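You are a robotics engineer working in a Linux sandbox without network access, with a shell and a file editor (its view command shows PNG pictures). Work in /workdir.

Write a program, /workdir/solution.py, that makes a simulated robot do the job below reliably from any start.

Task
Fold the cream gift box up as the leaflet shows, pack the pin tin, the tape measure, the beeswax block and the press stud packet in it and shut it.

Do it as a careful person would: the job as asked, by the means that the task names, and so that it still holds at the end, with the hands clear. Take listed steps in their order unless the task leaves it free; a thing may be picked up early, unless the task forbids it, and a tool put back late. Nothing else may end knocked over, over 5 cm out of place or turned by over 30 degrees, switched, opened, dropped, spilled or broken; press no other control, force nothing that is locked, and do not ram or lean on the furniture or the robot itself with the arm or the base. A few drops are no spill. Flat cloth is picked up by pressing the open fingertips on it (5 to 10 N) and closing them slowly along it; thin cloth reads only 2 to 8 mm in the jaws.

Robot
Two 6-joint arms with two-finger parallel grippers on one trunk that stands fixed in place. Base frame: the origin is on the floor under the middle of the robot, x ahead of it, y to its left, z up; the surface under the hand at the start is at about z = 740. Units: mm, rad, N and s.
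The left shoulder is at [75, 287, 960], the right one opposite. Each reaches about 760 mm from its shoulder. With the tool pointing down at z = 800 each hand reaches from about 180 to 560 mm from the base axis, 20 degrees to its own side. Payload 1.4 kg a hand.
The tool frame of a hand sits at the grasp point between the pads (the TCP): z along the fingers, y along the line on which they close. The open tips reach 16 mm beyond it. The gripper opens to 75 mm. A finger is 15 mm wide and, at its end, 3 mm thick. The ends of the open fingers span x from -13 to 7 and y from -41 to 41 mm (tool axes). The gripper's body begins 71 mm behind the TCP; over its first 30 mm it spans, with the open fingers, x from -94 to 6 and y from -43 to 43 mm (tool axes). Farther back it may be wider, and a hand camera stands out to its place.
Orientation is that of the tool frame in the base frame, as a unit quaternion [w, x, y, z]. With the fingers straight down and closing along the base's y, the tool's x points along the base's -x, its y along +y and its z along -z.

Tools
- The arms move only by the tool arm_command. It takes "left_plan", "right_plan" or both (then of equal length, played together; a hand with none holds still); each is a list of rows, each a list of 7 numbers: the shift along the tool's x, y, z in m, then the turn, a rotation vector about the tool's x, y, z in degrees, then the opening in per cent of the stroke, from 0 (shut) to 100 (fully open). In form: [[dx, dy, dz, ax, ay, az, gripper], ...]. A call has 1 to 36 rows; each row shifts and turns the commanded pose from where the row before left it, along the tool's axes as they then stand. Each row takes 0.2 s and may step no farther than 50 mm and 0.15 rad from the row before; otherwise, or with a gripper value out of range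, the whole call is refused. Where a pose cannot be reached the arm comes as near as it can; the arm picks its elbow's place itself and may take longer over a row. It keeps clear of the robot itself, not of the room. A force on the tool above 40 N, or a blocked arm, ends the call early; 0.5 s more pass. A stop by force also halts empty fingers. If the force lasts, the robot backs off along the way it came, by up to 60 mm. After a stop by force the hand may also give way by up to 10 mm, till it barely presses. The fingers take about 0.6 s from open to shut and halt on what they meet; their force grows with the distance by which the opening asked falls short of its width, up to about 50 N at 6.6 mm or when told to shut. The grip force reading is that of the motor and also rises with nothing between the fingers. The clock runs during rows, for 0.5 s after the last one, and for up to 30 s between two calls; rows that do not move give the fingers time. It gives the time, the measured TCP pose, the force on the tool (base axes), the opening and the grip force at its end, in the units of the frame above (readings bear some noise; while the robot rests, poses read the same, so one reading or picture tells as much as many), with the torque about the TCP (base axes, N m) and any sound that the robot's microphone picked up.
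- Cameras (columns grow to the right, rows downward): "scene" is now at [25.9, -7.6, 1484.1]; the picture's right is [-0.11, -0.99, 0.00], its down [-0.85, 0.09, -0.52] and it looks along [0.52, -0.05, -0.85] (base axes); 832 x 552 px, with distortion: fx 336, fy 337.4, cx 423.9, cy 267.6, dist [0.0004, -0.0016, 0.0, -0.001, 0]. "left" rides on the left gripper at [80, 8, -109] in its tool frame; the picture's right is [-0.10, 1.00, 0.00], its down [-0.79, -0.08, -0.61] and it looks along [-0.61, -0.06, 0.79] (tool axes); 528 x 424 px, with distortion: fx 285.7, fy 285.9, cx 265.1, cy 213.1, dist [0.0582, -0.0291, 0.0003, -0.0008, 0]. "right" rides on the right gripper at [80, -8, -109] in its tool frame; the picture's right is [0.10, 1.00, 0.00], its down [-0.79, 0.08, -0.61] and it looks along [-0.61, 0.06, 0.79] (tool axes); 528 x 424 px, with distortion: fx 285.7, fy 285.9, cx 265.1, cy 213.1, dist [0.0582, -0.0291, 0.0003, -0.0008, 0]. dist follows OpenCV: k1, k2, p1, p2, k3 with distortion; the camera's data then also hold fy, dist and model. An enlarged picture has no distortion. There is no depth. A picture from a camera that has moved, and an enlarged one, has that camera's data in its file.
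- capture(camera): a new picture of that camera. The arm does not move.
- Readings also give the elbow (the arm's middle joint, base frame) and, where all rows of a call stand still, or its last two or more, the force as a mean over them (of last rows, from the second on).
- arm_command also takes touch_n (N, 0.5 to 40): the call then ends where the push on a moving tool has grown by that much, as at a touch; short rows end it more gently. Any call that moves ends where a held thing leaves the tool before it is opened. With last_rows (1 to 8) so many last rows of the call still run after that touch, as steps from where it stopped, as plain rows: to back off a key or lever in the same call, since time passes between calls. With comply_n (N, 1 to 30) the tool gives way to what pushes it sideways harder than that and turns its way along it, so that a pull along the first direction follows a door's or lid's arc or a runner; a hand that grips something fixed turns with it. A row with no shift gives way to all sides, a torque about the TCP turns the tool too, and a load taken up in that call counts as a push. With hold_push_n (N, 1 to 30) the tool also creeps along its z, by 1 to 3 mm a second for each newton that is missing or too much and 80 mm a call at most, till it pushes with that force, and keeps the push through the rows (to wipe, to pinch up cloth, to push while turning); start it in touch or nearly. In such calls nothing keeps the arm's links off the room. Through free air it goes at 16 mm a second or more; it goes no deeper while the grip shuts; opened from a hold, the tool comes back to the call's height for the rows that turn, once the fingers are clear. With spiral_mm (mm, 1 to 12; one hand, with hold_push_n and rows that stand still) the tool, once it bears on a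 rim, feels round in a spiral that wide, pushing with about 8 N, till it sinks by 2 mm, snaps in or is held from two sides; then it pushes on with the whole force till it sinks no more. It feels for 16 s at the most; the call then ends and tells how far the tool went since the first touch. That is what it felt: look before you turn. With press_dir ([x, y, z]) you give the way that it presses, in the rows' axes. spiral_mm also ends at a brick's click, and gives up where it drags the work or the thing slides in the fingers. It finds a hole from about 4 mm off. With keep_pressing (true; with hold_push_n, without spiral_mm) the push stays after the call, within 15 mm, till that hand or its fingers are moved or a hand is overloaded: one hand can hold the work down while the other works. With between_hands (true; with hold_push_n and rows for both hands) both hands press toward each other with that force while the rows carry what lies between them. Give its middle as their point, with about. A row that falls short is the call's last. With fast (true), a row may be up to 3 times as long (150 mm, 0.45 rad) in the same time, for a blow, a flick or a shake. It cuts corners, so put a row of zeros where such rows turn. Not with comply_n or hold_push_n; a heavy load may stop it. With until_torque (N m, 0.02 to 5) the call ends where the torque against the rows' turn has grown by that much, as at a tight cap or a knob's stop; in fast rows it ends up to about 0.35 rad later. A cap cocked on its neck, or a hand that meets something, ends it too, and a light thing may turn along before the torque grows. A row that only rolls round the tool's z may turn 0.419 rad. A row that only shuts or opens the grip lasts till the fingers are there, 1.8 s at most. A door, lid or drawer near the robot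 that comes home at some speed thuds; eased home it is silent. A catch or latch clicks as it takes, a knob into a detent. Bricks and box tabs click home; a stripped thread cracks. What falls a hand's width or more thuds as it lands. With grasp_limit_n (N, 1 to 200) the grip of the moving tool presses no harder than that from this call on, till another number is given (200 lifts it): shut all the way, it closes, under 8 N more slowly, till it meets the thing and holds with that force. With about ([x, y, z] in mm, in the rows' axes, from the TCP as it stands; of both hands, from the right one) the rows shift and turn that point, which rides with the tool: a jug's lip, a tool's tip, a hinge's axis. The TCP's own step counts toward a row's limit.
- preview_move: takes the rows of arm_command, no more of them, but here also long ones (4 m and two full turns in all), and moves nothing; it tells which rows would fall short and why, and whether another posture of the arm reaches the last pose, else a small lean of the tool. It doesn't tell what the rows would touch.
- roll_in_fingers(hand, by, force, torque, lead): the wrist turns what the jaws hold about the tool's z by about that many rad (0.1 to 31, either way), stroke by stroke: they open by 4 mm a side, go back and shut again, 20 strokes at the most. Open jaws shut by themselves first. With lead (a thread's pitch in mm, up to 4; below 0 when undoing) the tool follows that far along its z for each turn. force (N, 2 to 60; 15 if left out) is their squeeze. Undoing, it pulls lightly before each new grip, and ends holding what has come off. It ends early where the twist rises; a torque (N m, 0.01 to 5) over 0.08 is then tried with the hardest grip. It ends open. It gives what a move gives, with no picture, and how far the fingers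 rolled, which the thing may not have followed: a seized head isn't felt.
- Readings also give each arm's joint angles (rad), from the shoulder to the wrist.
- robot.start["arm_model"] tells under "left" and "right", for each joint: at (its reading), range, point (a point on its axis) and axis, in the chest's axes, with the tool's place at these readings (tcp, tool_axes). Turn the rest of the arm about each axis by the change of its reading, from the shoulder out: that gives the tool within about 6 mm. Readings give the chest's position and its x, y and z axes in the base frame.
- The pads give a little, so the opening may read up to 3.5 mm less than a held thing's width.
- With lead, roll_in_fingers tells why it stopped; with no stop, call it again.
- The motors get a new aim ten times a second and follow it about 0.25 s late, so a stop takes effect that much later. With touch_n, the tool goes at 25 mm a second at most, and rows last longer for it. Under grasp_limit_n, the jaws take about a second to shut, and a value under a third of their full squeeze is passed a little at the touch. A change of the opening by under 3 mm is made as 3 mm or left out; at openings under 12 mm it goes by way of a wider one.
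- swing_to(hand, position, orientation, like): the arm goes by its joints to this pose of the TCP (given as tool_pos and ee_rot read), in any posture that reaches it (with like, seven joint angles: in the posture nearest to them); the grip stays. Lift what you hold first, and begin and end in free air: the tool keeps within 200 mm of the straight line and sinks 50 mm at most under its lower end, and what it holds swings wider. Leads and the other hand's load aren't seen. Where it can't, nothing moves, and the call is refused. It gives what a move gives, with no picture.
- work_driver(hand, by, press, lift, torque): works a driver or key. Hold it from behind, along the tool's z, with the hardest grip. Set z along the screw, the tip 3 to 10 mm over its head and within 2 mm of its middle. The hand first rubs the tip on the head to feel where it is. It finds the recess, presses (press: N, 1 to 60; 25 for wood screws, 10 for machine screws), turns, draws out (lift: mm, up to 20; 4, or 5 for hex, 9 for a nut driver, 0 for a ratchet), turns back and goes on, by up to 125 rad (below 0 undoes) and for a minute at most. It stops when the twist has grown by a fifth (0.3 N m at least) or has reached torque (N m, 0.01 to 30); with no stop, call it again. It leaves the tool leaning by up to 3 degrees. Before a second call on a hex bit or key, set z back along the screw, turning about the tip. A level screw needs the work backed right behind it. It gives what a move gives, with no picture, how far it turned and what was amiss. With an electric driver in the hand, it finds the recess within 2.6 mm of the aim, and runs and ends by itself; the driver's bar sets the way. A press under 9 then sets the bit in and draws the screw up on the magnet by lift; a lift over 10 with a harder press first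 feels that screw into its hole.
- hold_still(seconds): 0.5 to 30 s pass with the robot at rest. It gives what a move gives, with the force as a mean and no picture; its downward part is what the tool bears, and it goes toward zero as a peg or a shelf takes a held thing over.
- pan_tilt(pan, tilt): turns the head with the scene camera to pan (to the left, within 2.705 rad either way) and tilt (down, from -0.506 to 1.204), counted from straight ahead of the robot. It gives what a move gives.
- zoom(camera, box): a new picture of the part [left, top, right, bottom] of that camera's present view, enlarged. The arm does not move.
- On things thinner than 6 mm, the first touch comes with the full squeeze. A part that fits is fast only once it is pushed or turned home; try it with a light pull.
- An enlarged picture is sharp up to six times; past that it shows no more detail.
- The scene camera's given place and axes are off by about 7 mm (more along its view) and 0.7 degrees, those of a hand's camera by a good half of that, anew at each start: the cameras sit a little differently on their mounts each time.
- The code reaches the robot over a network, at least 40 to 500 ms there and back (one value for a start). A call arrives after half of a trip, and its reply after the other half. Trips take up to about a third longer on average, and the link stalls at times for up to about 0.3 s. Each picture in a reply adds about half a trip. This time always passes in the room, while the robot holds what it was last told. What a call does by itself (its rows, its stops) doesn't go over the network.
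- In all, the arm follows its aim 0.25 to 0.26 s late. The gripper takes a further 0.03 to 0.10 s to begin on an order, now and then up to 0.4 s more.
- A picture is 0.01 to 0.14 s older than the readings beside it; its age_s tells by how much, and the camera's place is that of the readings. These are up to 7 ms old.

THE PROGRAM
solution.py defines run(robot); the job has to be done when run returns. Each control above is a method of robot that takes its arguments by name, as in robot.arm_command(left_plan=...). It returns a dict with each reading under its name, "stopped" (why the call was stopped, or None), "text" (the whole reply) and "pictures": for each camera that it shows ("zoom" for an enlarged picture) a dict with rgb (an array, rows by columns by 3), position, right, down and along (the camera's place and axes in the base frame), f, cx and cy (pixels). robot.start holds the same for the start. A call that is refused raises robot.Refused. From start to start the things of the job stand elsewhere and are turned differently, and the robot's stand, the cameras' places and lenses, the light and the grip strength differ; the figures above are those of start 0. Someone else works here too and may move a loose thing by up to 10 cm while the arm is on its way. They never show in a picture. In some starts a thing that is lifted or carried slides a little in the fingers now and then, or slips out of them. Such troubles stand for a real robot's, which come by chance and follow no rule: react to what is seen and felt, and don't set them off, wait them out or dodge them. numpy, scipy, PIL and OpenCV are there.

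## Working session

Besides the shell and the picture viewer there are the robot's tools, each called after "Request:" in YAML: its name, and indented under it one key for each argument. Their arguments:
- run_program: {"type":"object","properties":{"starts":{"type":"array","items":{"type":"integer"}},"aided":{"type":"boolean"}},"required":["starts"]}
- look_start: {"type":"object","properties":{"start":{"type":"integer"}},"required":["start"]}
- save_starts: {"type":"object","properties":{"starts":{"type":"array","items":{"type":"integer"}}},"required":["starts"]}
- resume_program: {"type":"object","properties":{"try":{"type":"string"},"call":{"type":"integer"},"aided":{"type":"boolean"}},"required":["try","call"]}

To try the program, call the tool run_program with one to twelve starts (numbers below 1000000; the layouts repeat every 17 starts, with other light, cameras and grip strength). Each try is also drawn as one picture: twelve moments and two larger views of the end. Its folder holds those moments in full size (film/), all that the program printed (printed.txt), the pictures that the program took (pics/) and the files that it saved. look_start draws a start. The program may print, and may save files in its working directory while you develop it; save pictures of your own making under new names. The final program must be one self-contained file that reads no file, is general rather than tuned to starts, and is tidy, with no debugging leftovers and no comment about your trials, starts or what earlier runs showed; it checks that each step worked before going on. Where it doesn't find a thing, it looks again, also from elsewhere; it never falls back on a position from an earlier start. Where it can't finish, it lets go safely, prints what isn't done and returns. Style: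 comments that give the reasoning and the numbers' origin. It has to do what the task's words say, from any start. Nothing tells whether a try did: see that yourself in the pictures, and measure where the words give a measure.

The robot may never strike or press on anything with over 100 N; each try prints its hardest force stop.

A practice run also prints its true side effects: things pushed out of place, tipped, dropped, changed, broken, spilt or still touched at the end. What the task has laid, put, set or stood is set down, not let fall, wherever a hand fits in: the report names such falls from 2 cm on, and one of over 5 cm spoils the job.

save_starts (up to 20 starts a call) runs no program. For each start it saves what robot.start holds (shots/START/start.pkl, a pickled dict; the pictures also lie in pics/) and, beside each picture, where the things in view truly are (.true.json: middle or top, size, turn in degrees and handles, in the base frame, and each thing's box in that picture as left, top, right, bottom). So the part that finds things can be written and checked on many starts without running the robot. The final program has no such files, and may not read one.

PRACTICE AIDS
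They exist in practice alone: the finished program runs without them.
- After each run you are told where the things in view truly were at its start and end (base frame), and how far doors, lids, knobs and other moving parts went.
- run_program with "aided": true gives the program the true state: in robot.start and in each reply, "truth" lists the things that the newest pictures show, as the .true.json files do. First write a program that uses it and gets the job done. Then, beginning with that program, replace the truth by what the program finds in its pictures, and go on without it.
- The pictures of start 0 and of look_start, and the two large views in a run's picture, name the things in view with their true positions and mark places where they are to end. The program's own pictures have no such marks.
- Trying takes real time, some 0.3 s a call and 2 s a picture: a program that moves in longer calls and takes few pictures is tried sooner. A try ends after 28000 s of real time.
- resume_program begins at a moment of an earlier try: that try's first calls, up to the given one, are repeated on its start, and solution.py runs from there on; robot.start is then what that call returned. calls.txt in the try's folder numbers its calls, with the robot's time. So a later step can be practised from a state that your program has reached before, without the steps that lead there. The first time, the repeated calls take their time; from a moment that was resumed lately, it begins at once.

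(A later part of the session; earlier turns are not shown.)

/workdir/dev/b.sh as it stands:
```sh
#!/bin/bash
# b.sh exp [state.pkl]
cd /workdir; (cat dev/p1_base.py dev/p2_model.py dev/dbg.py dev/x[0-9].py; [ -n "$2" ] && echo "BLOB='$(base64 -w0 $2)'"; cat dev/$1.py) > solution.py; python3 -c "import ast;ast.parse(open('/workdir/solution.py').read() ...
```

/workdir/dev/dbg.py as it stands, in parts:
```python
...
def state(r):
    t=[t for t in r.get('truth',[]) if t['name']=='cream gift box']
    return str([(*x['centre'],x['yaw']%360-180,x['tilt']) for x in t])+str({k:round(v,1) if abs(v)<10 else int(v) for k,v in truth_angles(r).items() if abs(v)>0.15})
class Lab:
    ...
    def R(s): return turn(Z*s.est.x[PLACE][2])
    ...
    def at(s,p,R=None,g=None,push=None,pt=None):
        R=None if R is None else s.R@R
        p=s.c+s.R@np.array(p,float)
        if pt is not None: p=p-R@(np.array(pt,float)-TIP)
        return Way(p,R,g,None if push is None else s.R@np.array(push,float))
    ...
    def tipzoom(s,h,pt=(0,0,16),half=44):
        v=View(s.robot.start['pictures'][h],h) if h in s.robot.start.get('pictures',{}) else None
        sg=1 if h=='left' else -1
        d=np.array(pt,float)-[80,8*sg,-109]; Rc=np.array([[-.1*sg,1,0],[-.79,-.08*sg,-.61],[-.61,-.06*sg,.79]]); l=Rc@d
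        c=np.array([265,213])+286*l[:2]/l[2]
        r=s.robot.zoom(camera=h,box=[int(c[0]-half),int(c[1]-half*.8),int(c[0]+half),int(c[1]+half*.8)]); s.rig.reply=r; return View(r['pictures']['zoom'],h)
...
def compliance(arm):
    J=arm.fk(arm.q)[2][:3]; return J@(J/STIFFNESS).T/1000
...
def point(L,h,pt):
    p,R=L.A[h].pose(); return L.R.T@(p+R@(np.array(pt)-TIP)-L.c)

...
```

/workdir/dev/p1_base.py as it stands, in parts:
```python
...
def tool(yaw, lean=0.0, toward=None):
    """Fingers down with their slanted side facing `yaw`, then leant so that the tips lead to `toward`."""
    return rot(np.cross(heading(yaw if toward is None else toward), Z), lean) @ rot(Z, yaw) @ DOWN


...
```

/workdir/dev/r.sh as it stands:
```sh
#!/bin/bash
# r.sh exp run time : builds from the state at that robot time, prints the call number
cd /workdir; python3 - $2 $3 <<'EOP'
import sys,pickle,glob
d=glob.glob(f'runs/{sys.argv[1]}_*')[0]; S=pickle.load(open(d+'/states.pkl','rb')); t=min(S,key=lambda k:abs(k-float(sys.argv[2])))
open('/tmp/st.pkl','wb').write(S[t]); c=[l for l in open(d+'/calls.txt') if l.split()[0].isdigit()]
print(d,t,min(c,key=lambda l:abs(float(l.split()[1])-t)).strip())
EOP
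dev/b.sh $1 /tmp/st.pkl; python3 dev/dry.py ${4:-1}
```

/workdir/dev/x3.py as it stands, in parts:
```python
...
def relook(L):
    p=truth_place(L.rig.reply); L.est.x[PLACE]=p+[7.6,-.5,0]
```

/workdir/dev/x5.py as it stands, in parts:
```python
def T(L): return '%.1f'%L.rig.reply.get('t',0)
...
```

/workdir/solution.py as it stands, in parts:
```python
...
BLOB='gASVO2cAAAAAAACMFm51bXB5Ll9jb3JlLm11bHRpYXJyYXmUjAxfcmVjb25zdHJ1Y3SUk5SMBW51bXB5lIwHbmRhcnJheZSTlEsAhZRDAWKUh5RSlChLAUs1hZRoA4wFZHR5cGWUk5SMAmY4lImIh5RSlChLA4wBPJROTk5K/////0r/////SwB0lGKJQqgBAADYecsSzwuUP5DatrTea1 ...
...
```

```bash
cd /workdir; cat dev/x3.py dev/x4.py dev/x5.py; for e in e16 e17 e19 e22 e23; do echo "#### $e"; cat dev/$e.py; done
```

```text
def sounds(L): return [k for k in L.rig.reply.get('text','').split('\n') if 'sound' in k.lower() or 'click' in k.lower()]
def fold_ear(L,h,ear,peak,lean=30,wait=0):
    wall=ear.split()[0]; su=1 if wall=='far' else -1; sv=1 if 'front' in ear else -1; arm=L.A[h]; o=ear+': '
    cs=lambda a:np.array([np.sin(np.radians(a)),np.cos(np.radians(a))])
    def P(d,z,g,finger,R,f=(0,0)): return L.at([su*(96+z*np.cos(np.radians(getang(L,wall)))-d[0]),sv*(77.3+d[1]),z],R,g,[-su*f[0],sv*f[1],0],pt=(-6,finger*su*sv*g/2,16))
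    def go(*w,**k):
        nonlocal o
        L.go('',k.pop('settle',False),**{h:list(w)},**k); o+='%.0f/%.0f e%.0f,%.0f,%.0f | '%(TA(L,ear),TA(L,wall),*(L.R.T@(arm.pose()[0]-arm.way.p)))
    force=lambda a,r:1.1/r*(.45*a+8)*cs(a+90)
    if getang(L,ear)<40:
        R=rot(Y,7.5*su-1.5)@tool(-90*sv,38); first=lambda a:P(42*cs(a),15,70,1,R,force(a,44))
        du0=min(-14,59*cs(getang(L,ear))[0]-12)
        L.go('',**{h:[P((du0,30),75,70,1,R)]}); go(P((du0,30),15,70,1,R),speed=15,settle=True)
        for A in ((-15,0,15,30),(45,60),(75,90)): go(*[first(a) for a in A],speed=6)
        L.go('',**{h:[first(a)._replace(push=np.zeros(3)) for a in (70,50,35)]+[P((24,40),75,70,1,R)]},speed=12); o+='rest %.0f\n  '%TA(L,ear)
    R=tool(-90*sv,lean); r=38; setang(L,{wall:90})
    L.go('',**{h:[P((28,50),75,62,-1,R)]}); go(P((28,50),30,62,-1,R),speed=15,settle=True)
    arc=lambda a:P(r*cs(a),30,62 if a<105 else r*cs(a)[0]-1,-1,R,force(a,r)*[a<90,1])
    for A in ((60,75,90,104),(110,),(122,135)): go(*[arc(a) for a in A],speed=6,rest=2)
    g=3.2+r*np.tan(np.radians(180-peak))
    go(*[P((gg,-r),30,gg,-1,R,(0,-.6)) for gg in np.linspace(arm.way.grip,g,4)[1:]],speed=5,rest=3)
    d=77.3-sv*point(L,h,(-6,0,16))[1]; o+='w%.1f d%.1f -> %.0f'%(arm.width,d,180-np.degrees(np.arctan2(arm.width-3.2,d)))
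    if wait: L.rig.note(L.robot.hold_still(seconds=wait))
    go(*[arc(a)._replace(push=np.zeros(3)) for a in (135,122,110)],speed=8)
    L.go('',**{h:[arc(a)._replace(push=np.zeros(3)) for a in (95,70)]+[P((36,16),85,62,-1,R)]},speed=10); setang(L,{ear:.55*(peak-7.5)})
    print(o,'rest %.1f/%.1f'%(TA(L,ear),TA(L,wall)))
def front_wall(L):
    h='left'; arm=L.A[h]; W=('front','rim','inner','near front ear','far front ear','near','far')
    def go(tag,*w,**k):
        L.go('',k.pop('settle',False),left=list(w),**k); print(tag,' '.join('%.0f'%TA(L,k) for k in W),'e',L.R.T@(arm.pose()[0]-arm.way.p),'w%.1f'%arm.width,*sounds(L))
    scoop(L,h,0,192.5,check='front')
    def P(v,z,lean,g,finger,f=(0,0)): return L.at([0,v,z],tool(0,lean,-90),g,[0,f[0],f[1]],pt=(0,finger*g/2,16))
    def face(a,top,s):
        R,t=frame(L,'inner',{'front':a,'rim':top/2,'inner':top/2}); p=L.R.T@(R@[0,139.4+s,-.8]+t-L.c); n=L.R.T@R[:,2]; return p[1],p[2],n[1:]
    for A in ((15,25,35,45),(55,65),(72,80)):
        ws=[]
        for a in A:
            v,z,n=face(a,.2*a,25); ws.append(P(v,z,50,60,1,n*(.45*a+4)*.05))
        go('up',*ws,speed=8)
    go('back',*[P(*face(a,15,25)[:2],50,60,1) for a in (75,55,35)],P(200,50,50,60,1),speed=15)
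    go('ready',P(195,74,40,52,-1),settle=True,speed=15)
    ws=[]
    for a,top in ((45,8),(57,12),(69,16),(80,20),(88,24)):
        v,z,n=face(a,top,38); ws.append(P(v+3,z,40,52,-1,n*(.45*a+4)*.042))
    go('lean',*ws,speed=6,rest=2)
    N=2.; a=24; C=np.array([77.2,55.8]); goal=a
    for _ in range(26):
        last=goal; goal=min(a+14,166); N+=.02*(goal-last); v,z,n=face(90,goal,np.interp(goal,[120,160],[38,30])); lean=np.interp(goal,[20,90,135],[40,20,0])
        g=np.clip((81-v)/np.cos(np.radians(lean)),6,60) if goal>=85 else 60
        f=N*n; f[0]=min(f[0],-2)
        go('roll %.0f N%.1f'%(goal,N),P(v+3*(goal<80),z,lean,g,-1,f),speed=6,rest=1)
        p=point(L,h,(0,-arm.width/2,16))[1:]; a=max(a,np.degrees(np.arctan2(C[0]-p[0],p[1]-C[1]))%360+4)
        m=L.R@np.r_[0,n]; N=np.clip(N+.6*((np.array([v,z])-p)@n)/(m@compliance(arm)@m),0,14)
        if a>160 or TA(L,'front')>108: break
    if TA(L,'front')<108:
        go('pinch',P(74,25,0,6,-1,(-1,-1)),speed=5,rest=3)
        go('pinch',P(76,25,0,0,-1,(-1,-1)),speed=5,rest=3)
        go('open',P(62,25,0,30,-1),speed=8,rest=3)
    go('out',P(82,130,0,30,-1),speed=15)
def relook(L):
    p=truth_place(L.rig.reply); L.est.x[PLACE]=p+[7.6,-.5,0]
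def front_wall(L):
    h='left'; arm=L.A[h]; W=('front','rim','inner','near front ear','far front ear','near','far')
    def go(tag,*w,**k):
        L.go('',k.pop('settle',False),left=list(w),**k); print('%.1f'%L.rig.reply.get('t',0),tag,' '.join('%.0f'%TA(L,k) for k in W),'e',L.R.T@(arm.pose()[0]-arm.way.p),'w%.1f'%arm.width,*sounds(L))
    scoop(L,h,0,192.5,check='front')
    def P(v,z,lean,g,finger,f=(0,0)): return L.at([0,v,z],tool(0,lean,-90),g,[0,f[0],f[1]],pt=(0,finger*g/2,16))
    def face(a,top,s):
        R,t=frame(L,'inner',{'front':a,'rim':top/2,'inner':top/2}); p=L.R.T@(R@[0,139.4+s,-.8]+t-L.c); n=L.R.T@R[:,2]; return p[1],p[2],n[1:]
    ws=[]
    for a in (15,25,35,45,55,65,72,80):
        v,z,n=face(a,.1*a,25); ws.append(P(v,z,50,60,1,n*(.45*a+4)*.05))
    go('up',*ws,speed=8)
    go('back',*[P(*face(a,5,25)[:2],50,60,1) for a in (75,55,35)],P(200,40,50,60,1),P(200,40,45,8,1),speed=15); L.save('s3.pkl')
    roll(L)
def roll(L):
    h='left'; arm=L.A[h]; W=('front','rim','inner','near front ear','far front ear','near','far')
    def go(tag,*w,**k):
        L.go('',k.pop('settle',False),left=list(w),**k); print('%.1f'%L.rig.reply.get('t',0),tag,' '.join('%.0f'%TA(L,k) for k in W),'e',L.R.T@(arm.pose()[0]-arm.way.p),'w%.1f'%arm.width,*sounds(L))
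    def P(v,z,lean,g,finger,f=(0,0)): return L.at([0,v,z],tool(0,lean,-90),g,[0,f[0],f[1]],pt=(0,finger*g/2,16))
    def face(a,top,s):
        R,t=frame(L,'inner',{'front':a,'rim':top/2,'inner':top/2}); p=L.R.T@(R@[0,139.4+s,-.8]+t-L.c); n=L.R.T@R[:,2]; return p[1],p[2],n[1:]
    go('ready',P(185,42,45,8,-1),settle=True,speed=15)
    ws=[]
    for a,top in ((35,0),(45,2),(57,4),(69,6),(80,8),(88,10)):
        v,z,n=face(a,top,30); ws.append(P(v+3,z,45,8,-1,n*(.45*a+4)*.042))
    go('lean',*ws,speed=6,rest=2)
    N=2.; a=10; C=np.array([77.8,57.5]); goal=a
    for _ in range(26):
        last=goal; goal=min(a+14,135); N+=.02*(goal-last); v,z,n=face(90,goal,34); lean=np.interp(goal,[10,90,135],[45,15,0])
        g=np.clip((81-v)/np.cos(np.radians(lean)),6,60) if goal>=85 else np.interp(goal,[10,50],[8,50])
        f=N*n; f[0]=min(f[0],-1.5)
        go('roll %.0f N%.1f'%(goal,N),P(v+3*(goal<80),z,lean,g,-1,f),speed=6,rest=1)
        p=point(L,h,(0,-arm.width/2,16))[1:]; a=max(a,np.degrees(np.arctan2(C[0]-p[0],p[1]-C[1]))+2)
        m=L.R@np.r_[0,n]; N=np.clip(N+.6*((np.array([v,z])-p)@n)/(m@compliance(arm)@m),0,14)
        if a>122 or TA(L,'front')>108: break
    for g,z in ((22,28),(18,20),(16,13),(13,9),(10,8),(7,8),(4,8),(0,8)):
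        go('pinch %d'%g,P(80,z,0,g,1,(-1.5,-N*max(0,g-10)/20)),speed=5,rest=2); print('     gf',L.rig.reply.get('left_grasp_force'))
    look(L,'left','pinch')
    go('open',P(90,10,0,30,1),speed=8,rest=3)
    look(L,'left','open')
    go('out',P(90,130,0,30,1),speed=15)
def T(L): return '%.1f'%L.rig.reply.get('t',0)
def angs(L,*ks): return ' '.join('%.0f'%TA(L,k) for k in ks)
def easy(arm,w):
    for t in (0,10,-10,20,-20,30,-30):
        v=w._replace(R=w.R@rot(Y,t))
        if can(arm,v): return v
    return w
def shift_tray(L,goal):
    h='left'; R=tool(0,0,-90)
    L.go('',left=[L.at([0,77.2,100],R,36,[0,0,0])]); L.go('',True,left=[L.at([0,77.2,25],R)],speed=15)
    L.go('',left=[Way(None,grip=0)],rest=5,squeeze=20)
    L.est.x[PLACE]=[goal[0],goal[1],np.radians(goal[2])]
    L.go('shift',True,left=[L.at([0,77.2,26],R)],speed=8,rest=2)
    L.go('',left=[Way(None,grip=36)],rest=3,squeeze=200); L.go('out',left=[L.at([0,77.2,100],R)],speed=20)
def raise_lid(L,wait=5):
    h='right'; arm=L.A[h]
    scoop(L,h,0,-333.5,check='back')
    def P(a,l,f):
        R,t=frame(L,'flap',{'back':a,'lid':l,'flap':l/6}); w=L.at([0,0,0],tool(0,50,90)@rot(Y,-min(a,20)),60,pt=(0,-30,16))
        return w._replace(p=w.p-L.c+R@[0,-305,-1]+t,push=f*R[:,2])
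    for A in ((6,12,20,30,40),(50,60,70,80),(90,)):
        L.go('',right=[P(a,min(a*.7,11 if a<90 else 15),.8) for a in A],speed=12); print(T(L),'raise',angs(L,'back','lid','flap'),L.R.T@(arm.pose()[0]-arm.way.p))
    L.rig.note(L.robot.hold_still(seconds=wait))
    L.go('',right=[P(a,l,0) for a,l in ((80,9),(70,7),(60,5),(50,3),(42,0))],speed=15)
    p,R=arm.pose(); L.go('raised',right=[Way(p-70*R[:,2])],speed=15)
def grip_bend(L,h,panel,pt,phi,most,wait=3):
    arm=L.A[h]; a0=getang(L,panel)
    w=lambda a,g=None:on(L,panel,{panel:a},pt,phi,1,g)
    w0=w(a0,50); L.go('',**{h:[easy(arm,w0._replace(p=w0.p-(45 if 'flap' in panel else 90)*w0.R[:,2]))]},speed=20); L.go('',True,**{h:[w0]},speed=12)
    L.go('',**{h:[Way(None,grip=0)]},rest=4); print(T(L),'gripped',arm.width,angs(L,'back','lid',panel))
    top=a0; q=arm.aim+arm.offset
    while top<most:
        q=arm.ik(*w(top+5)[:2],q)
        if q is None or np.any(np.abs(q-arm.offset-arm.limits.mean(1))>np.ptp(arm.limits,axis=1)/2-.04): break
        top+=5
    L.go('',**{h:[w(a) for a in np.linspace(a0,top,12)[1:]]},speed=8,spin=.1); L.rig.note(L.robot.hold_still(seconds=wait)); print(T(L),'top',top,angs(L,'back','lid',panel),L.R.T@(arm.pose()[0]-arm.way.p))
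    rest=.55*(top-10)+3
    L.go('',**{h:[w(a) for a in np.linspace(top,rest,6)[1:]]},speed=8,spin=.1); L.go('',**{h:[Way(None,grip=30)]},rest=2)
    p,R=arm.pose(); L.go('',**{h:[easy(arm,Way(p-(45 if 'flap' in panel else 90)*R[:,2],R))]},speed=15); setang(L,{panel:rest}); print(T(L),'rest',angs(L,'back','lid',panel))
def pinch_wing(L,h,wing,tilt,peak,wait=5):
    s=1 if 'far' in wing else -1; arm=L.A[h]; r=38; o=''
    cs=lambda a:np.array([np.cos(np.radians(a)),np.sin(np.radians(a))])
    def P(d,g,f=0,up=0):
        w=on(L,'lid',{},(s*(92.4+d[0]),-252-up),90-tilt,1,g,d[1]); Rl=frame(L,'lid')[0]
        return w._replace(p=w.p-w.R@[7 if s>0 else -8,g/2,0],push=-s*f*Rl[:,0])
    def go(*w,**k):
        nonlocal o
        L.go('',k.pop('settle',False),**{h:list(w)},**k); o+=angs(L,'back','lid',wing)+' e%.0f,%.0f,%.0f | '%tuple(L.R.T@(arm.pose()[0]-arm.way.p))
    L.go('',**{h:[easy(arm,P((40,32),62,0,90))]},speed=20); go(easy(arm,P((42,34),62)),speed=12,settle=True)
    a0=getang(L,wing); arc=lambda a,f=1:P(r*cs(a)+[0,1],62 if a<105 else r*cs(a)[1]+1.5,f*3.7*np.clip((a-a0)/45,0,1)*(1 if a<120 else .5))
    for A in ((60,75,90,104),(110,),(122,135)): go(*[arc(a) for a in A],speed=6,rest=2)
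    g=3.2+r*np.tan(np.radians(180-peak))
    go(*[P((-r,gg-1),gg) for gg in np.linspace(arm.way.grip,g,4)[1:]],speed=5,rest=3); o+='w%.1f '%arm.width
    L.rig.note(L.robot.hold_still(seconds=wait))
    go(*[arc(a,0) for a in (135,122,110)],speed=8)
    L.go('',**{h:[arc(95,0),arc(70,0),P((35,32),62),easy(arm,P((35,32),62,0,90))]},speed=10); setang(L,{wing:.55*(peak-7.5)+4})
    print(T(L),o,'rest',angs(L,'back','lid',wing))
def sync(L,*ks): setang(L,{k:TA(L,k) for k in ks if TA(L,k)!=-9})
#### e16
def wall(L,h,name,v):
    peak=156
    for _ in range(3):
        push_wall(L,h,name,peak,v,20); r=TA(L,name); setang(L,{name:r})
        if r>88.5: break
        peak=min(172,peak+(89-r)/.55)
def work(robot):
    L=Lab(robot,BLOB); at=L.at
    hold(L,'left',(30,45),14,tool(-20,33,-65))
    lift_wall(L,'right','near','near back ear'); wall(L,'right','near',-25)
    L.go('',right=[PARK['right']]); unhold(L,'left'); L.go('',left=[PARK['left']]); look(L,'scene','near up')
    hold(L,'right',(-30,-45),14,tool(0,28,55))
    lift_wall(L,'left','far','far front ear'); wall(L,'left','far',25)
    L.go('',left=[PARK['left']]); unhold(L,'right'); L.go('',right=[PARK['right']]); look(L,'scene','walls up'); L.save('s1.pkl')
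    setang(L,{k:v for k,v in truth_angles(L.rig.reply).items()}); setang(L,{'near front ear':-30,'far front ear':-20})
    hold(L,'left',(0,60),14,tool(-20,33,-65))
    fold_ear(L,'right','near back ear',160,30); fold_ear(L,'right','far back ear',160,30)
    L.go('',right=[PARK['right']]); unhold(L,'left'); L.go('',left=[PARK['left']]); look(L,'scene','back ears')
    hold(L,'right',(-15,-45),14,tool(10,28,70))
    fold_ear(L,'left','near front ear',162,30); fold_ear(L,'left','far front ear',162,33)
    L.go('',left=[at([0,170,120],tool(0,10,-90),75)]); look(L,'left','ears'); look(L,'scene','ears'); L.save('s2.pkl')
    front_wall(L)
    L.go('',left=[PARK['left']]); unhold(L,'right'); L.go('',right=[PARK['right']]); look(L,'scene','front'); L.save()
#### e17
def work(robot):
    L=Lab(robot,BLOB); at=L.at
    setang(L,{'near':92,'far':92,'near back ear':-33,'far back ear':-33,'near front ear':-33,'far front ear':-33})
    hold(L,'left',(0,60),14,tool(-20,33,-65)); relook(L)
    fold_ear(L,'right','near back ear',160,30); fold_ear(L,'right','far back ear',160,30)
    L.go('',right=[PARK['right']]); unhold(L,'left'); L.go('',left=[PARK['left']]); relook(L)
    hold(L,'right',(-15,-45),14,tool(10,28,70)); relook(L); look(L,'scene','back ears')
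    fold_ear(L,'left','near front ear',158,30); fold_ear(L,'left','far front ear',158,33)
    L.go('',left=[at([0,170,120],tool(0,10,-90),75)]); relook(L); look(L,'left','ears'); look(L,'scene','ears'); L.save('s2.pkl')
    front_wall(L)
    L.go('',left=[PARK['left']]); unhold(L,'right'); L.go('',right=[PARK['right']]); relook(L); look(L,'scene','front'); L.save()
#### e19
def work(robot):
    L=Lab(robot,BLOB); at=L.at; N=6
    h='left'; arm=L.A[h]; W=('front','rim','inner','near front ear','far front ear','near','far')
    def go(tag,*w,**k):
        L.go('',k.pop('settle',False),left=list(w),**k); print('%.1f'%L.rig.reply.get('t',0),tag,' '.join('%.0f'%TA(L,k) for k in W),'e',L.R.T@(arm.pose()[0]-arm.way.p),'w%.1f'%arm.width,'gf',L.rig.reply.get('left_grasp_force'),L.A['right'].force,*sounds(L))
    def P(v,z,lean,g,finger,f=(0,0)): return L.at([0,v,z],tool(0,lean,-90),g,[0,f[0],f[1]],pt=(0,finger*g/2,16))
    for g,z,f in ((25,28,7),(25,18,8),(25,10,8),(25,5,8),(25,5,12)):
        go('down %d'%z,P(80,z,0,g,1,(-1.5,-f)),speed=5,rest=2)
        if point(L,h,TIP)[2]<8: break
    for g in (20,16,12,8,4,0):
        go('pinch %d'%g,P(80,5,0,g,1,(-1.5,-2)),speed=5,rest=2)
    look(L,'left','pinch')
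    go('open',P(90,10,0,30,1),speed=8,rest=3)
    look(L,'left','open')
    go('out',P(90,130,0,30,1),speed=15)
    L.go('',left=[PARK['left']]); unhold(L,'right'); L.go('',right=[PARK['right']]); relook(L); look(L,'scene','front'); L.save()
#### e22
def work(robot):
    L=Lab(robot,BLOB); at=L.at; N=6
    h='left'; arm=L.A[h]; W=('front','rim','inner')
    def go(tag,*w,**k):
        L.go('',k.pop('settle',False),left=list(w),**k); print('%.1f'%L.rig.reply.get('t',0),tag,' '.join('%.1f'%TA(L,k) for k in W),'e',L.R.T@(arm.pose()[0]-arm.way.p),'w%.1f'%arm.width,'gf',L.rig.reply.get('left_grasp_force'),arm.force)
    def P(v,z,lean,g,finger,f=(0,0),u=0): return L.at([u,v,z],tool(0,lean,-90),g,[0,f[0],f[1]],pt=(0,finger*g/2,16))
    go('up',P(88,14,0,16,1),speed=8,rest=2)
    go('up',P(85,14,0,14,1),speed=8,rest=2)
    go('shut',P(77,14,0,0,0),speed=8,rest=8,squeeze=7)
    go('wait',P(77,14,0,0,0),speed=8,rest=8)
    for f in (5,10,15): go('down %d'%f,P(77,12,0,0,0,(0,-f)),speed=4,rest=3)
    go('open',P(88,10,0,24,1),speed=8,rest=3,squeeze=200)
    go('out',P(88,90,0,24,1),speed=15)
#### e23
def work(robot):
    L=Lab(robot,BLOB); at=L.at
    setang(L,{'front':90,'rim':90,'inner':90,'near':90,'far':90})
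    unhold(L,'right'); L.go('',right=[PARK['right']])
    shift_tray(L,(372,-110,-12))
    hold(L,'left',(0,10),14,tool(-90,33)); relook(L)
    raise_lid(L); setang(L,{'back':50,'lid':3}); sync(L,'back','lid','flap'); look(L,'scene','raised',(0,-100,60),220)
    grip_bend(L,'right','near wing',(-124,-250),90-20,120); sync(L,'back','lid')
    pinch_wing(L,'right','near wing',30,160); sync(L,'back','lid')
    grip_bend(L,'right','far wing',(124,-250),90+8,120); sync(L,'back','lid')
    pinch_wing(L,'right','far wing',3,160); sync(L,'back','lid'); look(L,'scene','wings',(0,-100,60),220)
    grip_bend(L,'right','flap',(-30,-310),90-35,105)
    L.go('',right=[PARK['right']]); look(L,'scene','flap',(0,-100,60),220)
```

```bash
cd /workdir; cat runs/049_start1/printed.txt | cut -c1-330; ls runs/049_start1 runs/049_start1/film runs/049_start1/pics; tail -5 runs/049_start1/calls.txt; python3 -c "
import pickle; S=pickle.load(open('runs/049_start1/states.pkl','rb')); print(list(S)[:14])"
```

```text
shift l:[ 0.6 77.4 25.5] e[ 0.6  0.2 -0.5] F[-8  5  1] w6  [(363.0, -109.0, 743.0, -12.0, 0)]{'inner': 91, 'front': 89, 'rim': 88, 'far front ear': 89, 'far': 90, 'near': 90, 'far back ear': 87, 'near back ear': 84, 'back': -0.7}
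out l:[-1.6 78.7 90.2] e[-1.6  1.5 -9.8] F[ 3 -1 -3] w36  [(363.0, -110.0, 741.0, -13.0, 0)]{'rim': 88, 'inner': 91, 'front': 89, 'far front ear': 89, 'near': 90, 'far': 90, 'far back ear': 87, 'near back ear': 84, 'back': -0.4}
hold l:[-3.5 12.1  1.6] e[-3.5  2.1 -1.4] F[-2  2 17] w0  [(363.0, -110.0, 741.0, -13.0, 0)]{'inner': 91, 'front': 89, 'rim': 88, 'far front ear': 89, 'far': 90, 'near': 90, 'far back ear': 87, 'near back ear': 84}
z0 -0.6 (-7.9 -0.6|-9.0) (-0.9 -0.3|-9.0) (-0.7 2.7|-9.0) (-9.8 6.8|-9.0) 
 (-7.3 0.0|-9.0) (-0.9 0.5|-9.0) (-0.7 3.7|-9.0) (0.3 6.0|-9.0) (14.5 8.1|-9.0) (12.6 9.6|-9.0) (20.6 10.0|-9.0) (30.7 13.0|-9.0)
z0 -0.5 (-9.6 -0.2|-9.0) (-0.8 0.2|-9.0) (-0.5 3.4|-9.0) (-12.1 7.5|-9.0) 
 (-7.5 0.2|-9.0) (-0.8 1.0|-9.0) (-0.5 4.2|-9.0) (0.2 5.7|-9.0) (13.1 8.5|-9.0) (11.9 9.3|-9.0) (20.1 10.8|-9.0) (30.4 12.5|-9.0)
z0 -0.5 (-7.9 -0.1|-9.0) (-1.0 -0.3|-9.0) (-0.7 2.9|-9.0) (-11.0 6.1|-9.0) 
 (-7.7 0.1|-9.0) (-0.7 0.7|-9.0) (-0.6 2.5|-9.0) (-0.0 4.1|-9.0) (14.0 7.0|-9.0) (13.0 9.4|-9.0) (20.4 11.4|-9.0) (31.7 12.7|-9.0)
z0 -0.5 (-7.9 -0.2|-9.0) (-1.2 1.1|-9.0) (-0.7 3.6|-9.0) (-11.0 4.6|-9.0) 
 (-7.9 0.3|-9.0) (-0.9 1.2|-9.0) (-0.5 4.9|-9.0) (0.5 4.1|-9.0) (9.9 5.4|-9.0) (14.0 8.5|-9.0) (21.4 10.2|-9.0) (31.5 12.2|-9.0)
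z0 -0.7 (-7.1 -0.1|-9.0) (-0.8 0.0|-9.0) (-0.3 2.4|-9.0) (-10.8 4.4|-9.0) 
 (-7.9 -0.0|-9.0) (-0.7 1.2|-9.0) (-0.4 3.5|-9.0) (0.2 5.7|-9.0) (0.2 5.4|-9.0) (11.6 9.0|-9.0) (19.6 11.2|-9.0) (31.3 12.6|-9.0)
Traceback (most recent call last):
  File "solution.py", line 589, in run
    try: work(robot)
         ~~~~^^^^^^^
  File "solution.py", line 924, in work
    raise_lid(L); setang(L,{'back':50,'lid':3}); sync(L,'back','lid','flap'); look(L,'scene','raised',(0,-100,60),220)
    ~~~~~~~~~^^^
  File "solution.py", line 875, in raise_lid
    scoop(L,h,0,-333.5,check='back')
    ~~~~~^^^^^^^^^^^^^^^^^^^^^^^^^^^
  File "solution.py", line 687, in scoop
    raise Trouble('scoop')
<run_path>.Trouble: scoop
runs/049_start1:
calls.txt
film
film.png
pics
printed.txt
solution.py
states.pkl

runs/049_start1/film:
00_800s.png
01_822s.png
02_822s.png
03_867s.png
04_915s.png
05_915s.png
06_965s.png
07_965s.png
08_1016s.png
09_1071s.png
10_1071s.png
11_1071s.png

runs/049_start1/pics:
427_scene.json
427_scene.png
478 1061.8 s arm_command
479 1064.2 s arm_command
480 1066.0 s arm_command
481 1068.2 s arm_command
482 1070.8 s arm_command
[824.9, 828.5, 829.8, 836.0, 840.1, 843.6, 845.6, 847.6, 851.5, 858.2, 860.0, 861.8, 863.9, 871.2]
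```

View /workdir/runs/049_start1/film/09_1071s.png

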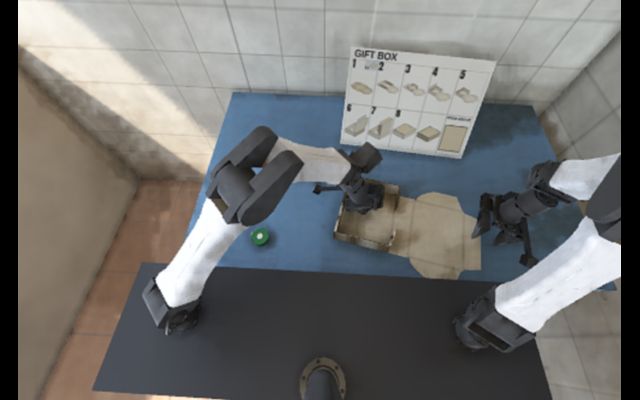

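```bash
cd /workdir; sed -n 360,385p runs/049_start1/calls.txt; cat dev/t0.py dev/coll.py dev/dry.py
```

```text
360 816.8 s arm_command
361 818.9 s arm_command
362 821.3 s arm_command
363 821.7 s capture
364 824.9 s arm_command
365 828.5 s arm_command
366 829.8 s arm_command
367 831.9 s arm_command
368 833.2 s arm_command
369 834.6 s arm_command
370 836.0 s arm_command
371 840.1 s arm_command
372 842.3 s arm_command
373 843.6 s arm_command
374 845.6 s arm_command
375 847.6 s arm_command
376 851.5 s arm_command
377 854.1 s arm_command
378 855.5 s arm_command
379 856.9 s arm_command
380 858.2 s arm_command
381 860.0 s arm_command
382 861.8 s arm_command
383 863.9 s arm_command
384 867.1 s arm_command
385 868.5 s arm_command
import pickle
exec(open('/workdir/dev/p1_base.py').read()); exec(open('/workdir/dev/p2_model.py').read()); exec(open('/workdir/dev/coll.py').read())
np.set_printoptions(precision=0,suppress=True,linewidth=200)
st=pickle.load(open('/workdir/shots/0/start.pkl','rb')); A={h:Arm(st,h) for h in SIDES}
def check(tag,place,ang={},**hs):
    Rb=rot(Z,place[2]); c=np.array([place[0],place[1],740.]); qs={}; ws={}; o=tag+': '
    for h,(p,R,w,*pt) in hs.items():
        R=Rb@R; p=c+Rb@np.array(p,float)
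        if pt: p=p-R@(np.array(pt[0],float)-TIP)
        a=A[h]; az=np.arctan2(p[1]-a.points[0][1],p[0]-60); q=a.ik(p,R,np.array([az*np.sign(a.axes[0][2]),.7,1.8,.6,1.57,0]))
        if q is None or (q<a.limits[:,0]).any() or (q>a.limits[:,1]).any(): o+=f'{h} UNREACHABLE {None if q is None else q*57.3} '; continue
        qs[h]=q; ws[h]=w; o+=f'{h[0]}{q*57.3} '
    fr=panel_frames([place[0],place[1],np.radians(place[2])],np.radians([ang.get(k,0) for k in CREASES]))
    print(o,' '.join(f'{k}={d:.0f}({n})' for k,(d,n) in clear(A,qs,ws,fr).items() if d<(60 if k=='hands' else 25)))
def grip_pose(place,ang,panel,pt,phi,flip=1):
    """tool in world: tips at pt on panel, pointing along heading phi of flat blank, y = flip*normal"""
    R,t=panel_frames([place[0],place[1],np.radians(place[2])],np.radians([ang.get(k,0) for k in CREASES]))[panel]
    z=heading(phi); y=flip*Z; return R@np.r_[pt,0]+t, R@np.c_[np.cross(y,z),y,z]
def box_pose(place,p,R):
    Rb=rot(Z,place[2]); return np.array([place[0],place[1],740.])+Rb@np.array(p,float),Rb@R
def score(place,ang,skip=(),leaf=True,**hs):
    qs={};ws={}
    for h,(p,R,w) in hs.items():
        a=A[h]; az=np.arctan2(p[1]-a.points[0][1],p[0]-60); q=a.ik(p,R,np.array([az*np.sign(a.axes[0][2]),.7,1.8,.6,1.57,0]))
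        if q is None: return '    X'
        bad=(q<a.limits[:,0]+.06)|(q>a.limits[:,1]-.06)
        if bad.any(): return '   j%d'%(np.argmax(bad)+1)
        qs[h]=q; ws[h]=w
    fr=panel_frames([place[0],place[1],np.radians(place[2])],np.radians([ang.get(k,0) for k in CREASES]))
    c=clear(A,qs,ws,fr); o={k[1] if k!='hands' else 'h':1e9 for k in c}
    for k,(d,n) in c.items():
        kk=k[1] if k!='hands' else 'h'; o[kk]=min(o[kk],d-(10 if kk=='h' else 0))
    if not leaf: o.pop('l')
    for h in hs:
        if h in skip: continue
        f=cloud(A[h],qs[h],ws[h])['finger']; o['f']=min(o.get('f',1e9),f[:,2].min()-740+8)
    k=min(o,key=o.get); return '%4d%s'%(min(o[k],99),k)
def fingers(place,ang,h,p,R,w,pt=None,skip=('base',)):
    p,R=box_pose(place,p,R)
    if pt is not None: p=p-R@(np.array(pt,float)-TIP)
    a=hand_cloud(w)[0]; c=np.c_[p+(a[:,:3]-TIP)@R.T,a[:,3]]
    fr=panel_frames([place[0],place[1],np.radians(place[2])],np.radians([ang.get(k,0) for k in CREASES]))
    return min((round(d),k) for k,d in panel_dist(c,{k:v for k,v in fr.items() if k not in skip}).items())
# offline clearance model (exec'ed after p1,p2)
def hand_cloud(w):
    F=[]
    for z in np.arange(15,-62,-7.):
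        t=np.interp(z,[-55,-10,16],[27,7,2]); x0=np.interp(z,[-60,-30,16],[-94,-48,-6])
        for x in np.linspace(x0,7,2+int((7-x0)/9)):
            for s in (1,-1): F+=[(x,s*w/2,z,0),(x,s*(w/2+t),z,0)]
    B=[(x,y,z,6) for x in np.linspace(-88,0,6) for y in np.linspace(-41,41,6) for z in (-77,-86)]
    B+=[(-44,0,z,29) for z in (-110,-125,-140)]
    C=[(x,0,-119,7) for x in np.arange(-10,80,12)]+[(86,0,-116,17)]
    return [np.array(a,float) for a in (F,B,C)]
def cloud(arm,q,w):
    p,R,J,pts=arm.fk(q); ax=J[3:].T; o={}
    for n,a in zip(('finger','body','cam'),hand_cloud(w)): o[n]=np.c_[p+(a[:,:3]-TIP)@R.T,a[:,3]]
    c5=pts[4]+ax[4]*39.4
    m=[np.r_[c5-ax[4]*d,30] for d in (0,20,40,58)]
    m+=[np.r_[c5-ax[4]*55*(1-k)+(pts[3]-c5)*k,30] for k in (.3,.6)]
    m+=[np.r_[pts[3]+ax[3]*d,33] for d in (-15,15)]
    o['wrist']=np.array(m)
    o['arm']=np.array([np.r_[pts[3]+(pts[2]-pts[3])*k,36] for k in np.linspace(.1,1,8)])
    return o
def dist(a,b):
    d=np.linalg.norm(a[:,None,:3]-b[None,:,:3],axis=2)-a[:,None,3]-b[None,:,3]; return d.min()
def panel_dist(a,frames):
    out={}
    for n,(R,t) in frames.items():
        l=(a[:,:3]-t)@R; P=np.array(PANELS[n][3],float); Q=np.roll(P,-1,0); e=Q-P
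        k=np.clip(((l[:,None,:2]-P)*e).sum(2)/((e*e).sum(1)+1e-9),0,1); d=np.linalg.norm(l[:,None,:2]-P-k[...,None]*e,axis=2).min(1)
        cr=((P[:,1]>l[:,None,1])!=(Q[:,1]>l[:,None,1]))&(l[:,None,0]<P[:,0]+(l[:,None,1]-P[:,1])*e[:,0]/np.where(e[:,1]==0,1,e[:,1]))
        d[cr.sum(1)%2==1]=0
        out[n]=(np.hypot(d,l[:,2])-a[:,3]-.8).min()
    return out
def clear(arms,qs,ws,frames=None):
    C={h:cloud(arms[h],qs[h],ws[h]) for h in qs}; o={}
    if len(C)==2:
        d,n=min((dist(a,b),i+'-'+j) for i,a in C['left'].items() for j,b in C['right'].items()); o['hands']=(d,n)
    for h,c in C.items():
        o[h[0]+'tab']=min(((a[:,2]-a[:,3]).min()-740,n) for n,a in c.items() if n!='finger')
        o[h[0]+'slab']=min(((np.linalg.norm(np.maximum(0,np.c_[a[:,0]-150,a[:,2]-845,np.abs(a[:,1])-450]),axis=1)-a[:,3]).min(),n) for n,a in c.items())
        o[h[0]+'leaf']=min((((560-a[:,0])*.866+(a[:,2]-740)*.5-a[:,3]+1000*(a[:,1]>60)+1000*(a[:,2]>1040)).min(),n) for n,a in c.items())
        if frames: o[h[0]+'box']=min((d,n+'-'+k) for n,a in c.items() if n!='finger' for k,d in panel_dist(a,frames).items())
    return o
# dry run: ideal arms, no pictures; catches unreachable way points
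import sys,pickle,json
src=open('/workdir/solution.py').read(); G={'__name__':'x'}; exec(src,G); np=G['np']
s=int(sys.argv[1]); st=pickle.load(open(f'/workdir/shots/{s}/start.pkl','rb')); st['truth']=json.load(open(f'/workdir/shots/{s}/pics/000_scene.true.json'))['things']
class Robot:
    start=st; rows=0; calls=0
    def arm_command(s,**k): s.rows+=len(next(iter(k.values()))); s.calls+=1; return st
    def capture(s,camera): return st
    def zoom(s,**k): return dict(st,pictures={'zoom':st['pictures']['scene']})
    def hold_still(s,**k): return st
def note(s,r):
    for a in s.arms.values(): a.q=a.aim+G['BACKLASH']*a.drag; a.width=a.grip
    return r
G['Rig'].note=note; E=G['Estimate']; E.see_outline=lambda s,*a,**k:100; E.see_fingertips=lambda s,v:True; E.fitted=(0,[0]); G['print']=lambda *a,**k:None
G['Lab'].save=lambda *a:None
class TA(dict):
    def get(s,k,d=0): return d if d else 30
G['sync']=G['relook']=G['look']=lambda *a,**k:None
G['truth_angles']=lambda r:TA()
r=Robot(); G['run'](r); print('dry ok',r.calls,r.rows)
```

```bash
cd /workdir; cat > dev/e24.py <<'E'
def work(robot):
    L=Lab(robot,BLOB); at=L.at; relook(L); h='right'; arm=L.A[h]; g=60; pt=(0,-g/2,16); U=0; E=-333.5; z0=0
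    a=lambda d,z,l=7:L.at([U,E+d,z+z0],tool(0,l,90),g,[0,0,0],pt=pt)
    def go(tag,*w,**k):
        L.go('',k.pop('settle',False),**{h:list(w)},**k); p=point(L,h,pt)
        if tag: L.tipzoom(h,pt,40); print(T(L),tag,'%.1f %.1f'%(p[1]-E,p[2]-z0),state(L.rig.reply),L.R.T@arm.force)
    go('',a(-14,80))
    c=L.R.T@compliance(arm)@L.R@Y; k=.5*c[2]/c[1]; O=4+2.7*abs(c[1]); print(c,k,O)
    go('',a(-9,10),a(-8,5),speed=8,settle=True)
    go('down',a(-6,-7),speed=2); z0=min(z0+1,point(L,h,pt)[2])
    go('in',a(0,-3),a(10,-2),a(O,(O-10)*k-1),speed=3)
    go('up',a(O,2.5+O*k),speed=1.2,rest=0)
    for over,z,l in ((O,6,7),(O,10,7),(O,12,15),(O,14,30),(O,14,45),(32,14,50)):
        go('r%d'%l,a(over,z+min(O,15)*k,l),speed=1.5,spin=.08,rest=0)
E
dev/r.sh e24 049 847.6
```

```text
runs/049_start1 847.6 375 847.6 s arm_command
dry ok 11 73
```

Request:
resume_program:
  try: "049_start1"
  call: 375
  aided: true

```text
start 1: the program ran to its end; ended at 881 s after 22 calls; force stops 0; side effects: none; picture: runs/050_start1/film.png
truly, at the start (base frame, mm): cream gift box middle [390.0, -72.0, 741.0], turned -171.0 degrees; pin tin middle [363.0, 257.0, 749.0], turned -130.0 degrees; cream gift box inside top [390.0, -73.0, 742.0], turned -171.0 degrees; tape measure middle [277.0, 201.0, 750.0], turned 71.0 degrees; beeswax block middle [636.0, 234.0, 749.0], turned 78.0 degrees; press stud packet middle [453.0, 190.0, 749.0], turned 133.0 degrees; cream gift box right front ear middle [251.0, 14.0, 741.0], turned to -0.0 degrees (shut 90.0, open 0.0); cream gift box right side middle [268.0, -91.0, 741.0], turned to 0.0 degrees (shut 90.0, open 0.0); cream gift box front wall middle [373.0, 34.0, 741.0], turned to -0.0 degrees (shut 90.0, open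 0.0); cream gift box inner wall middle [364.0, 93.0, 741.0], turned to -0.0 degrees (shut 90.0, open 0.0); cream gift box wall top middle [368.0, 64.0, 741.0], turned to -0.0 degrees (shut 90.0, open 0.0); cream gift box right back ear middle [285.0, -196.0, 741.0], turned to 0.0 degrees (shut 90.0, open 0.0); cream gift box back wall middle [407.0, -177.0, 741.0], turned to -0.0 degrees (shut 90.0, open 0.0); cream gift box left front ear middle [495.0, 53.0, 741.0], turned to -0.0 degrees (shut 90.0, open 0.0); cream gift box left side middle [512.0, -52.0, 741.0], turned to 0.0 degrees (shut 90.0, open 0.0); cream gift box right lid wing middle [311.0, -301.0, 741.0], turned to 0.0 degrees (shut 90.0, open 0.0)
truly, at the end (base frame, mm): cream gift box middle [368.0, -92.0, 741.0], turned 167.0 degrees; cream gift box inside top [368.0, -93.0, 742.0], turned 167.0 degrees; tape measure middle [277.0, 201.0, 750.0], turned 71.0 degrees; beeswax block middle [636.0, 234.0, 749.0], turned 78.0 degrees; cream gift box lid flap middle [301.0, -395.0, 741.0], turned to -0.0 degrees (shut 90.0, open 0.0); cream gift box wall top middle [385.0, -16.0, 796.0], turned to 88.0 degrees (shut 90.0, open 0.0); cream gift box inner wall middle [384.0, -19.0, 769.0], turned to 91.3 degrees (shut 90.0, open 0.0); cream gift box front wall middle [386.0, -14.0, 769.0], turned to 89.5 degrees (shut 90.0, open 0.0); cream gift box left front ear middle [450.0, -31.0, 768.0], turned to 89.6 degrees (shut 90.0, open 0.0); cream gift box lid middle [322.0, -298.0, 741.0], turned to 0.0 degrees (shut 90.0, open 0.0); cream gift box right side middle [275.0, -71.0, 769.0], turned to 90.4 degrees (shut 90.0, open 0.0); cream gift box left side middle [462.0, -113.0, 769.0], turned to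 90.1 degrees (shut 90.0, open 0.0); cream gift box left lid wing middle [433.0, -326.0, 741.0], turned to 0.1 degrees (shut 90.0, open 0.0); cream gift box right lid wing middle [210.0, -277.0, 741.0], turned to 0.1 degrees (shut 90.0, open 0.0); cream gift box left back ear middle [416.0, -183.0, 768.0], turned to 87.1 degrees (shut 90.0, open 0.0); cream gift box right back ear middle [286.0, -156.0, 768.0], turned to 84.4 degrees (shut 90.0, open 0.0)
truly, parts that move: cream gift box right front ear turns from 90 (shut) to 0 (open) degrees: -0 at the start, -0 to -0 on the way, -0 at the end; cream gift box right side turns from 90 (shut) to 0 (open) degrees: 0 at the start, 0 to 90.4 on the way, 90.4 at the end; cream gift box front wall turns from 90 (shut) to 0 (open) degrees: -0 at the start, -0 to 89.6 on the way, 89.5 at the end; cream gift box inner wall turns from 90 (shut) to 0 (open) degrees: -0 at the start, -0 to 91.9 on the way, 91.3 at the end; cream gift box wall top turns from 90 (shut) to 0 (open) degrees: -0 at the start, -0 to 88.5 on the way, 88 at the end; cream gift box right back ear turns from 90 (shut) to 0 (open) degrees: 0 at the start, 0 to 84.6 on the way, 84.4 at the end; cream gift box back wall turns from 90 (shut) to 0 (open) degrees: -0 at the start, -0.7 to -0 on the way, -0.4 at the end; cream gift box left front ear turns from 90 (shut) to 0 (open) degrees: -0 at the start, -0 to 89.6 on the way, 89.6 at the end
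[-1.1  4.7  0.3] 0.033696460647543405 16.620677816552124
0.0 down -6.4 -0.7 [(363.0, -110.0, 741.0, -13.0, 0)]{'rim': 88, 'inner': 91, 'front': 89, 'lid': 0.3, 'near': 90, 'far': 90, 'far back ear': 87} [-0.7 -1.8  8.6]
0.0 in 13.8 -0.3 [(368.0, -93.0, 741.0, -12.0, 0)]{'rim': 88, 'inner': 91, 'front': 89, 'near': 90, 'far': 90, 'far back ear': 87} [ 4.7 -2.6 -2.4]
0.0 up 16.1 1.4 [(368.0, -92.0, 741.0, -13.0, 0)]{'rim': 88, 'inner': 91, 'front': 89, 'near': 90, 'far': 90, 'far back ear': 87} [ 2.  -2.9 -3.6]
0.0 r7 16.7 5.2 [(368.0, -92.0, 741.0, -13.0, 0)]{'rim': 88, 'inner': 91, 'front': 89, 'near': 90, 'far': 90, 'far back ear': 87} [-1.  -1.3 -3.9]
0.0 r7 16.9 10.4 [(368.0, -92.0, 741.0, -13.0, 0)]{'rim': 88, 'inner': 91, 'front': 89, 'near': 90, 'far': 90, 'far back ear': 87} [ 0. -1. -4.]
0.0 r15 14.6 12.9 [(368.0, -92.0, 741.0, -13.0, 0)]{'rim': 88, 'inner': 91, 'front': 89, 'near': 90, 'far': 90, 'far back ear': 87} [-5.1  1.8  1.7]
0.0 r30 14.0 14.5 [(368.0, -92.0, 741.0, -13.0, 0)]{'rim': 88, 'inner': 91, 'front': 89, 'near': 90, 'far': 90, 'far back ear': 87} [-4.9  3.4  2.2]
0.0 r45 12.8 12.6 [(368.0, -92.0, 741.0, -13.0, 0)]{'rim': 88, 'inner': 91, 'front': 89, 'near': 90, 'far': 90, 'far back ear': 87} [-3.8  3.   1.9]
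0.0 r50 28.1 14.0 [(368.0, -92.0, 741.0, -13.0, 0)]{'rim': 88, 'inner': 91, 'front': 89, 'near': 90, 'far': 90, 'far back ear': 87} [-4.7  3.2  2.7]
```

```bash
cd /workdir; sed -i 's/^def T(L).*/def T(L): return "%.1f"%(L.rig.reply.get("t") or 0)/' dev/x5.py; dev/r.sh e24 049 861.8
```

```text
runs/049_start1 861.8 382 861.8 s arm_command
dry ok 11 73
```

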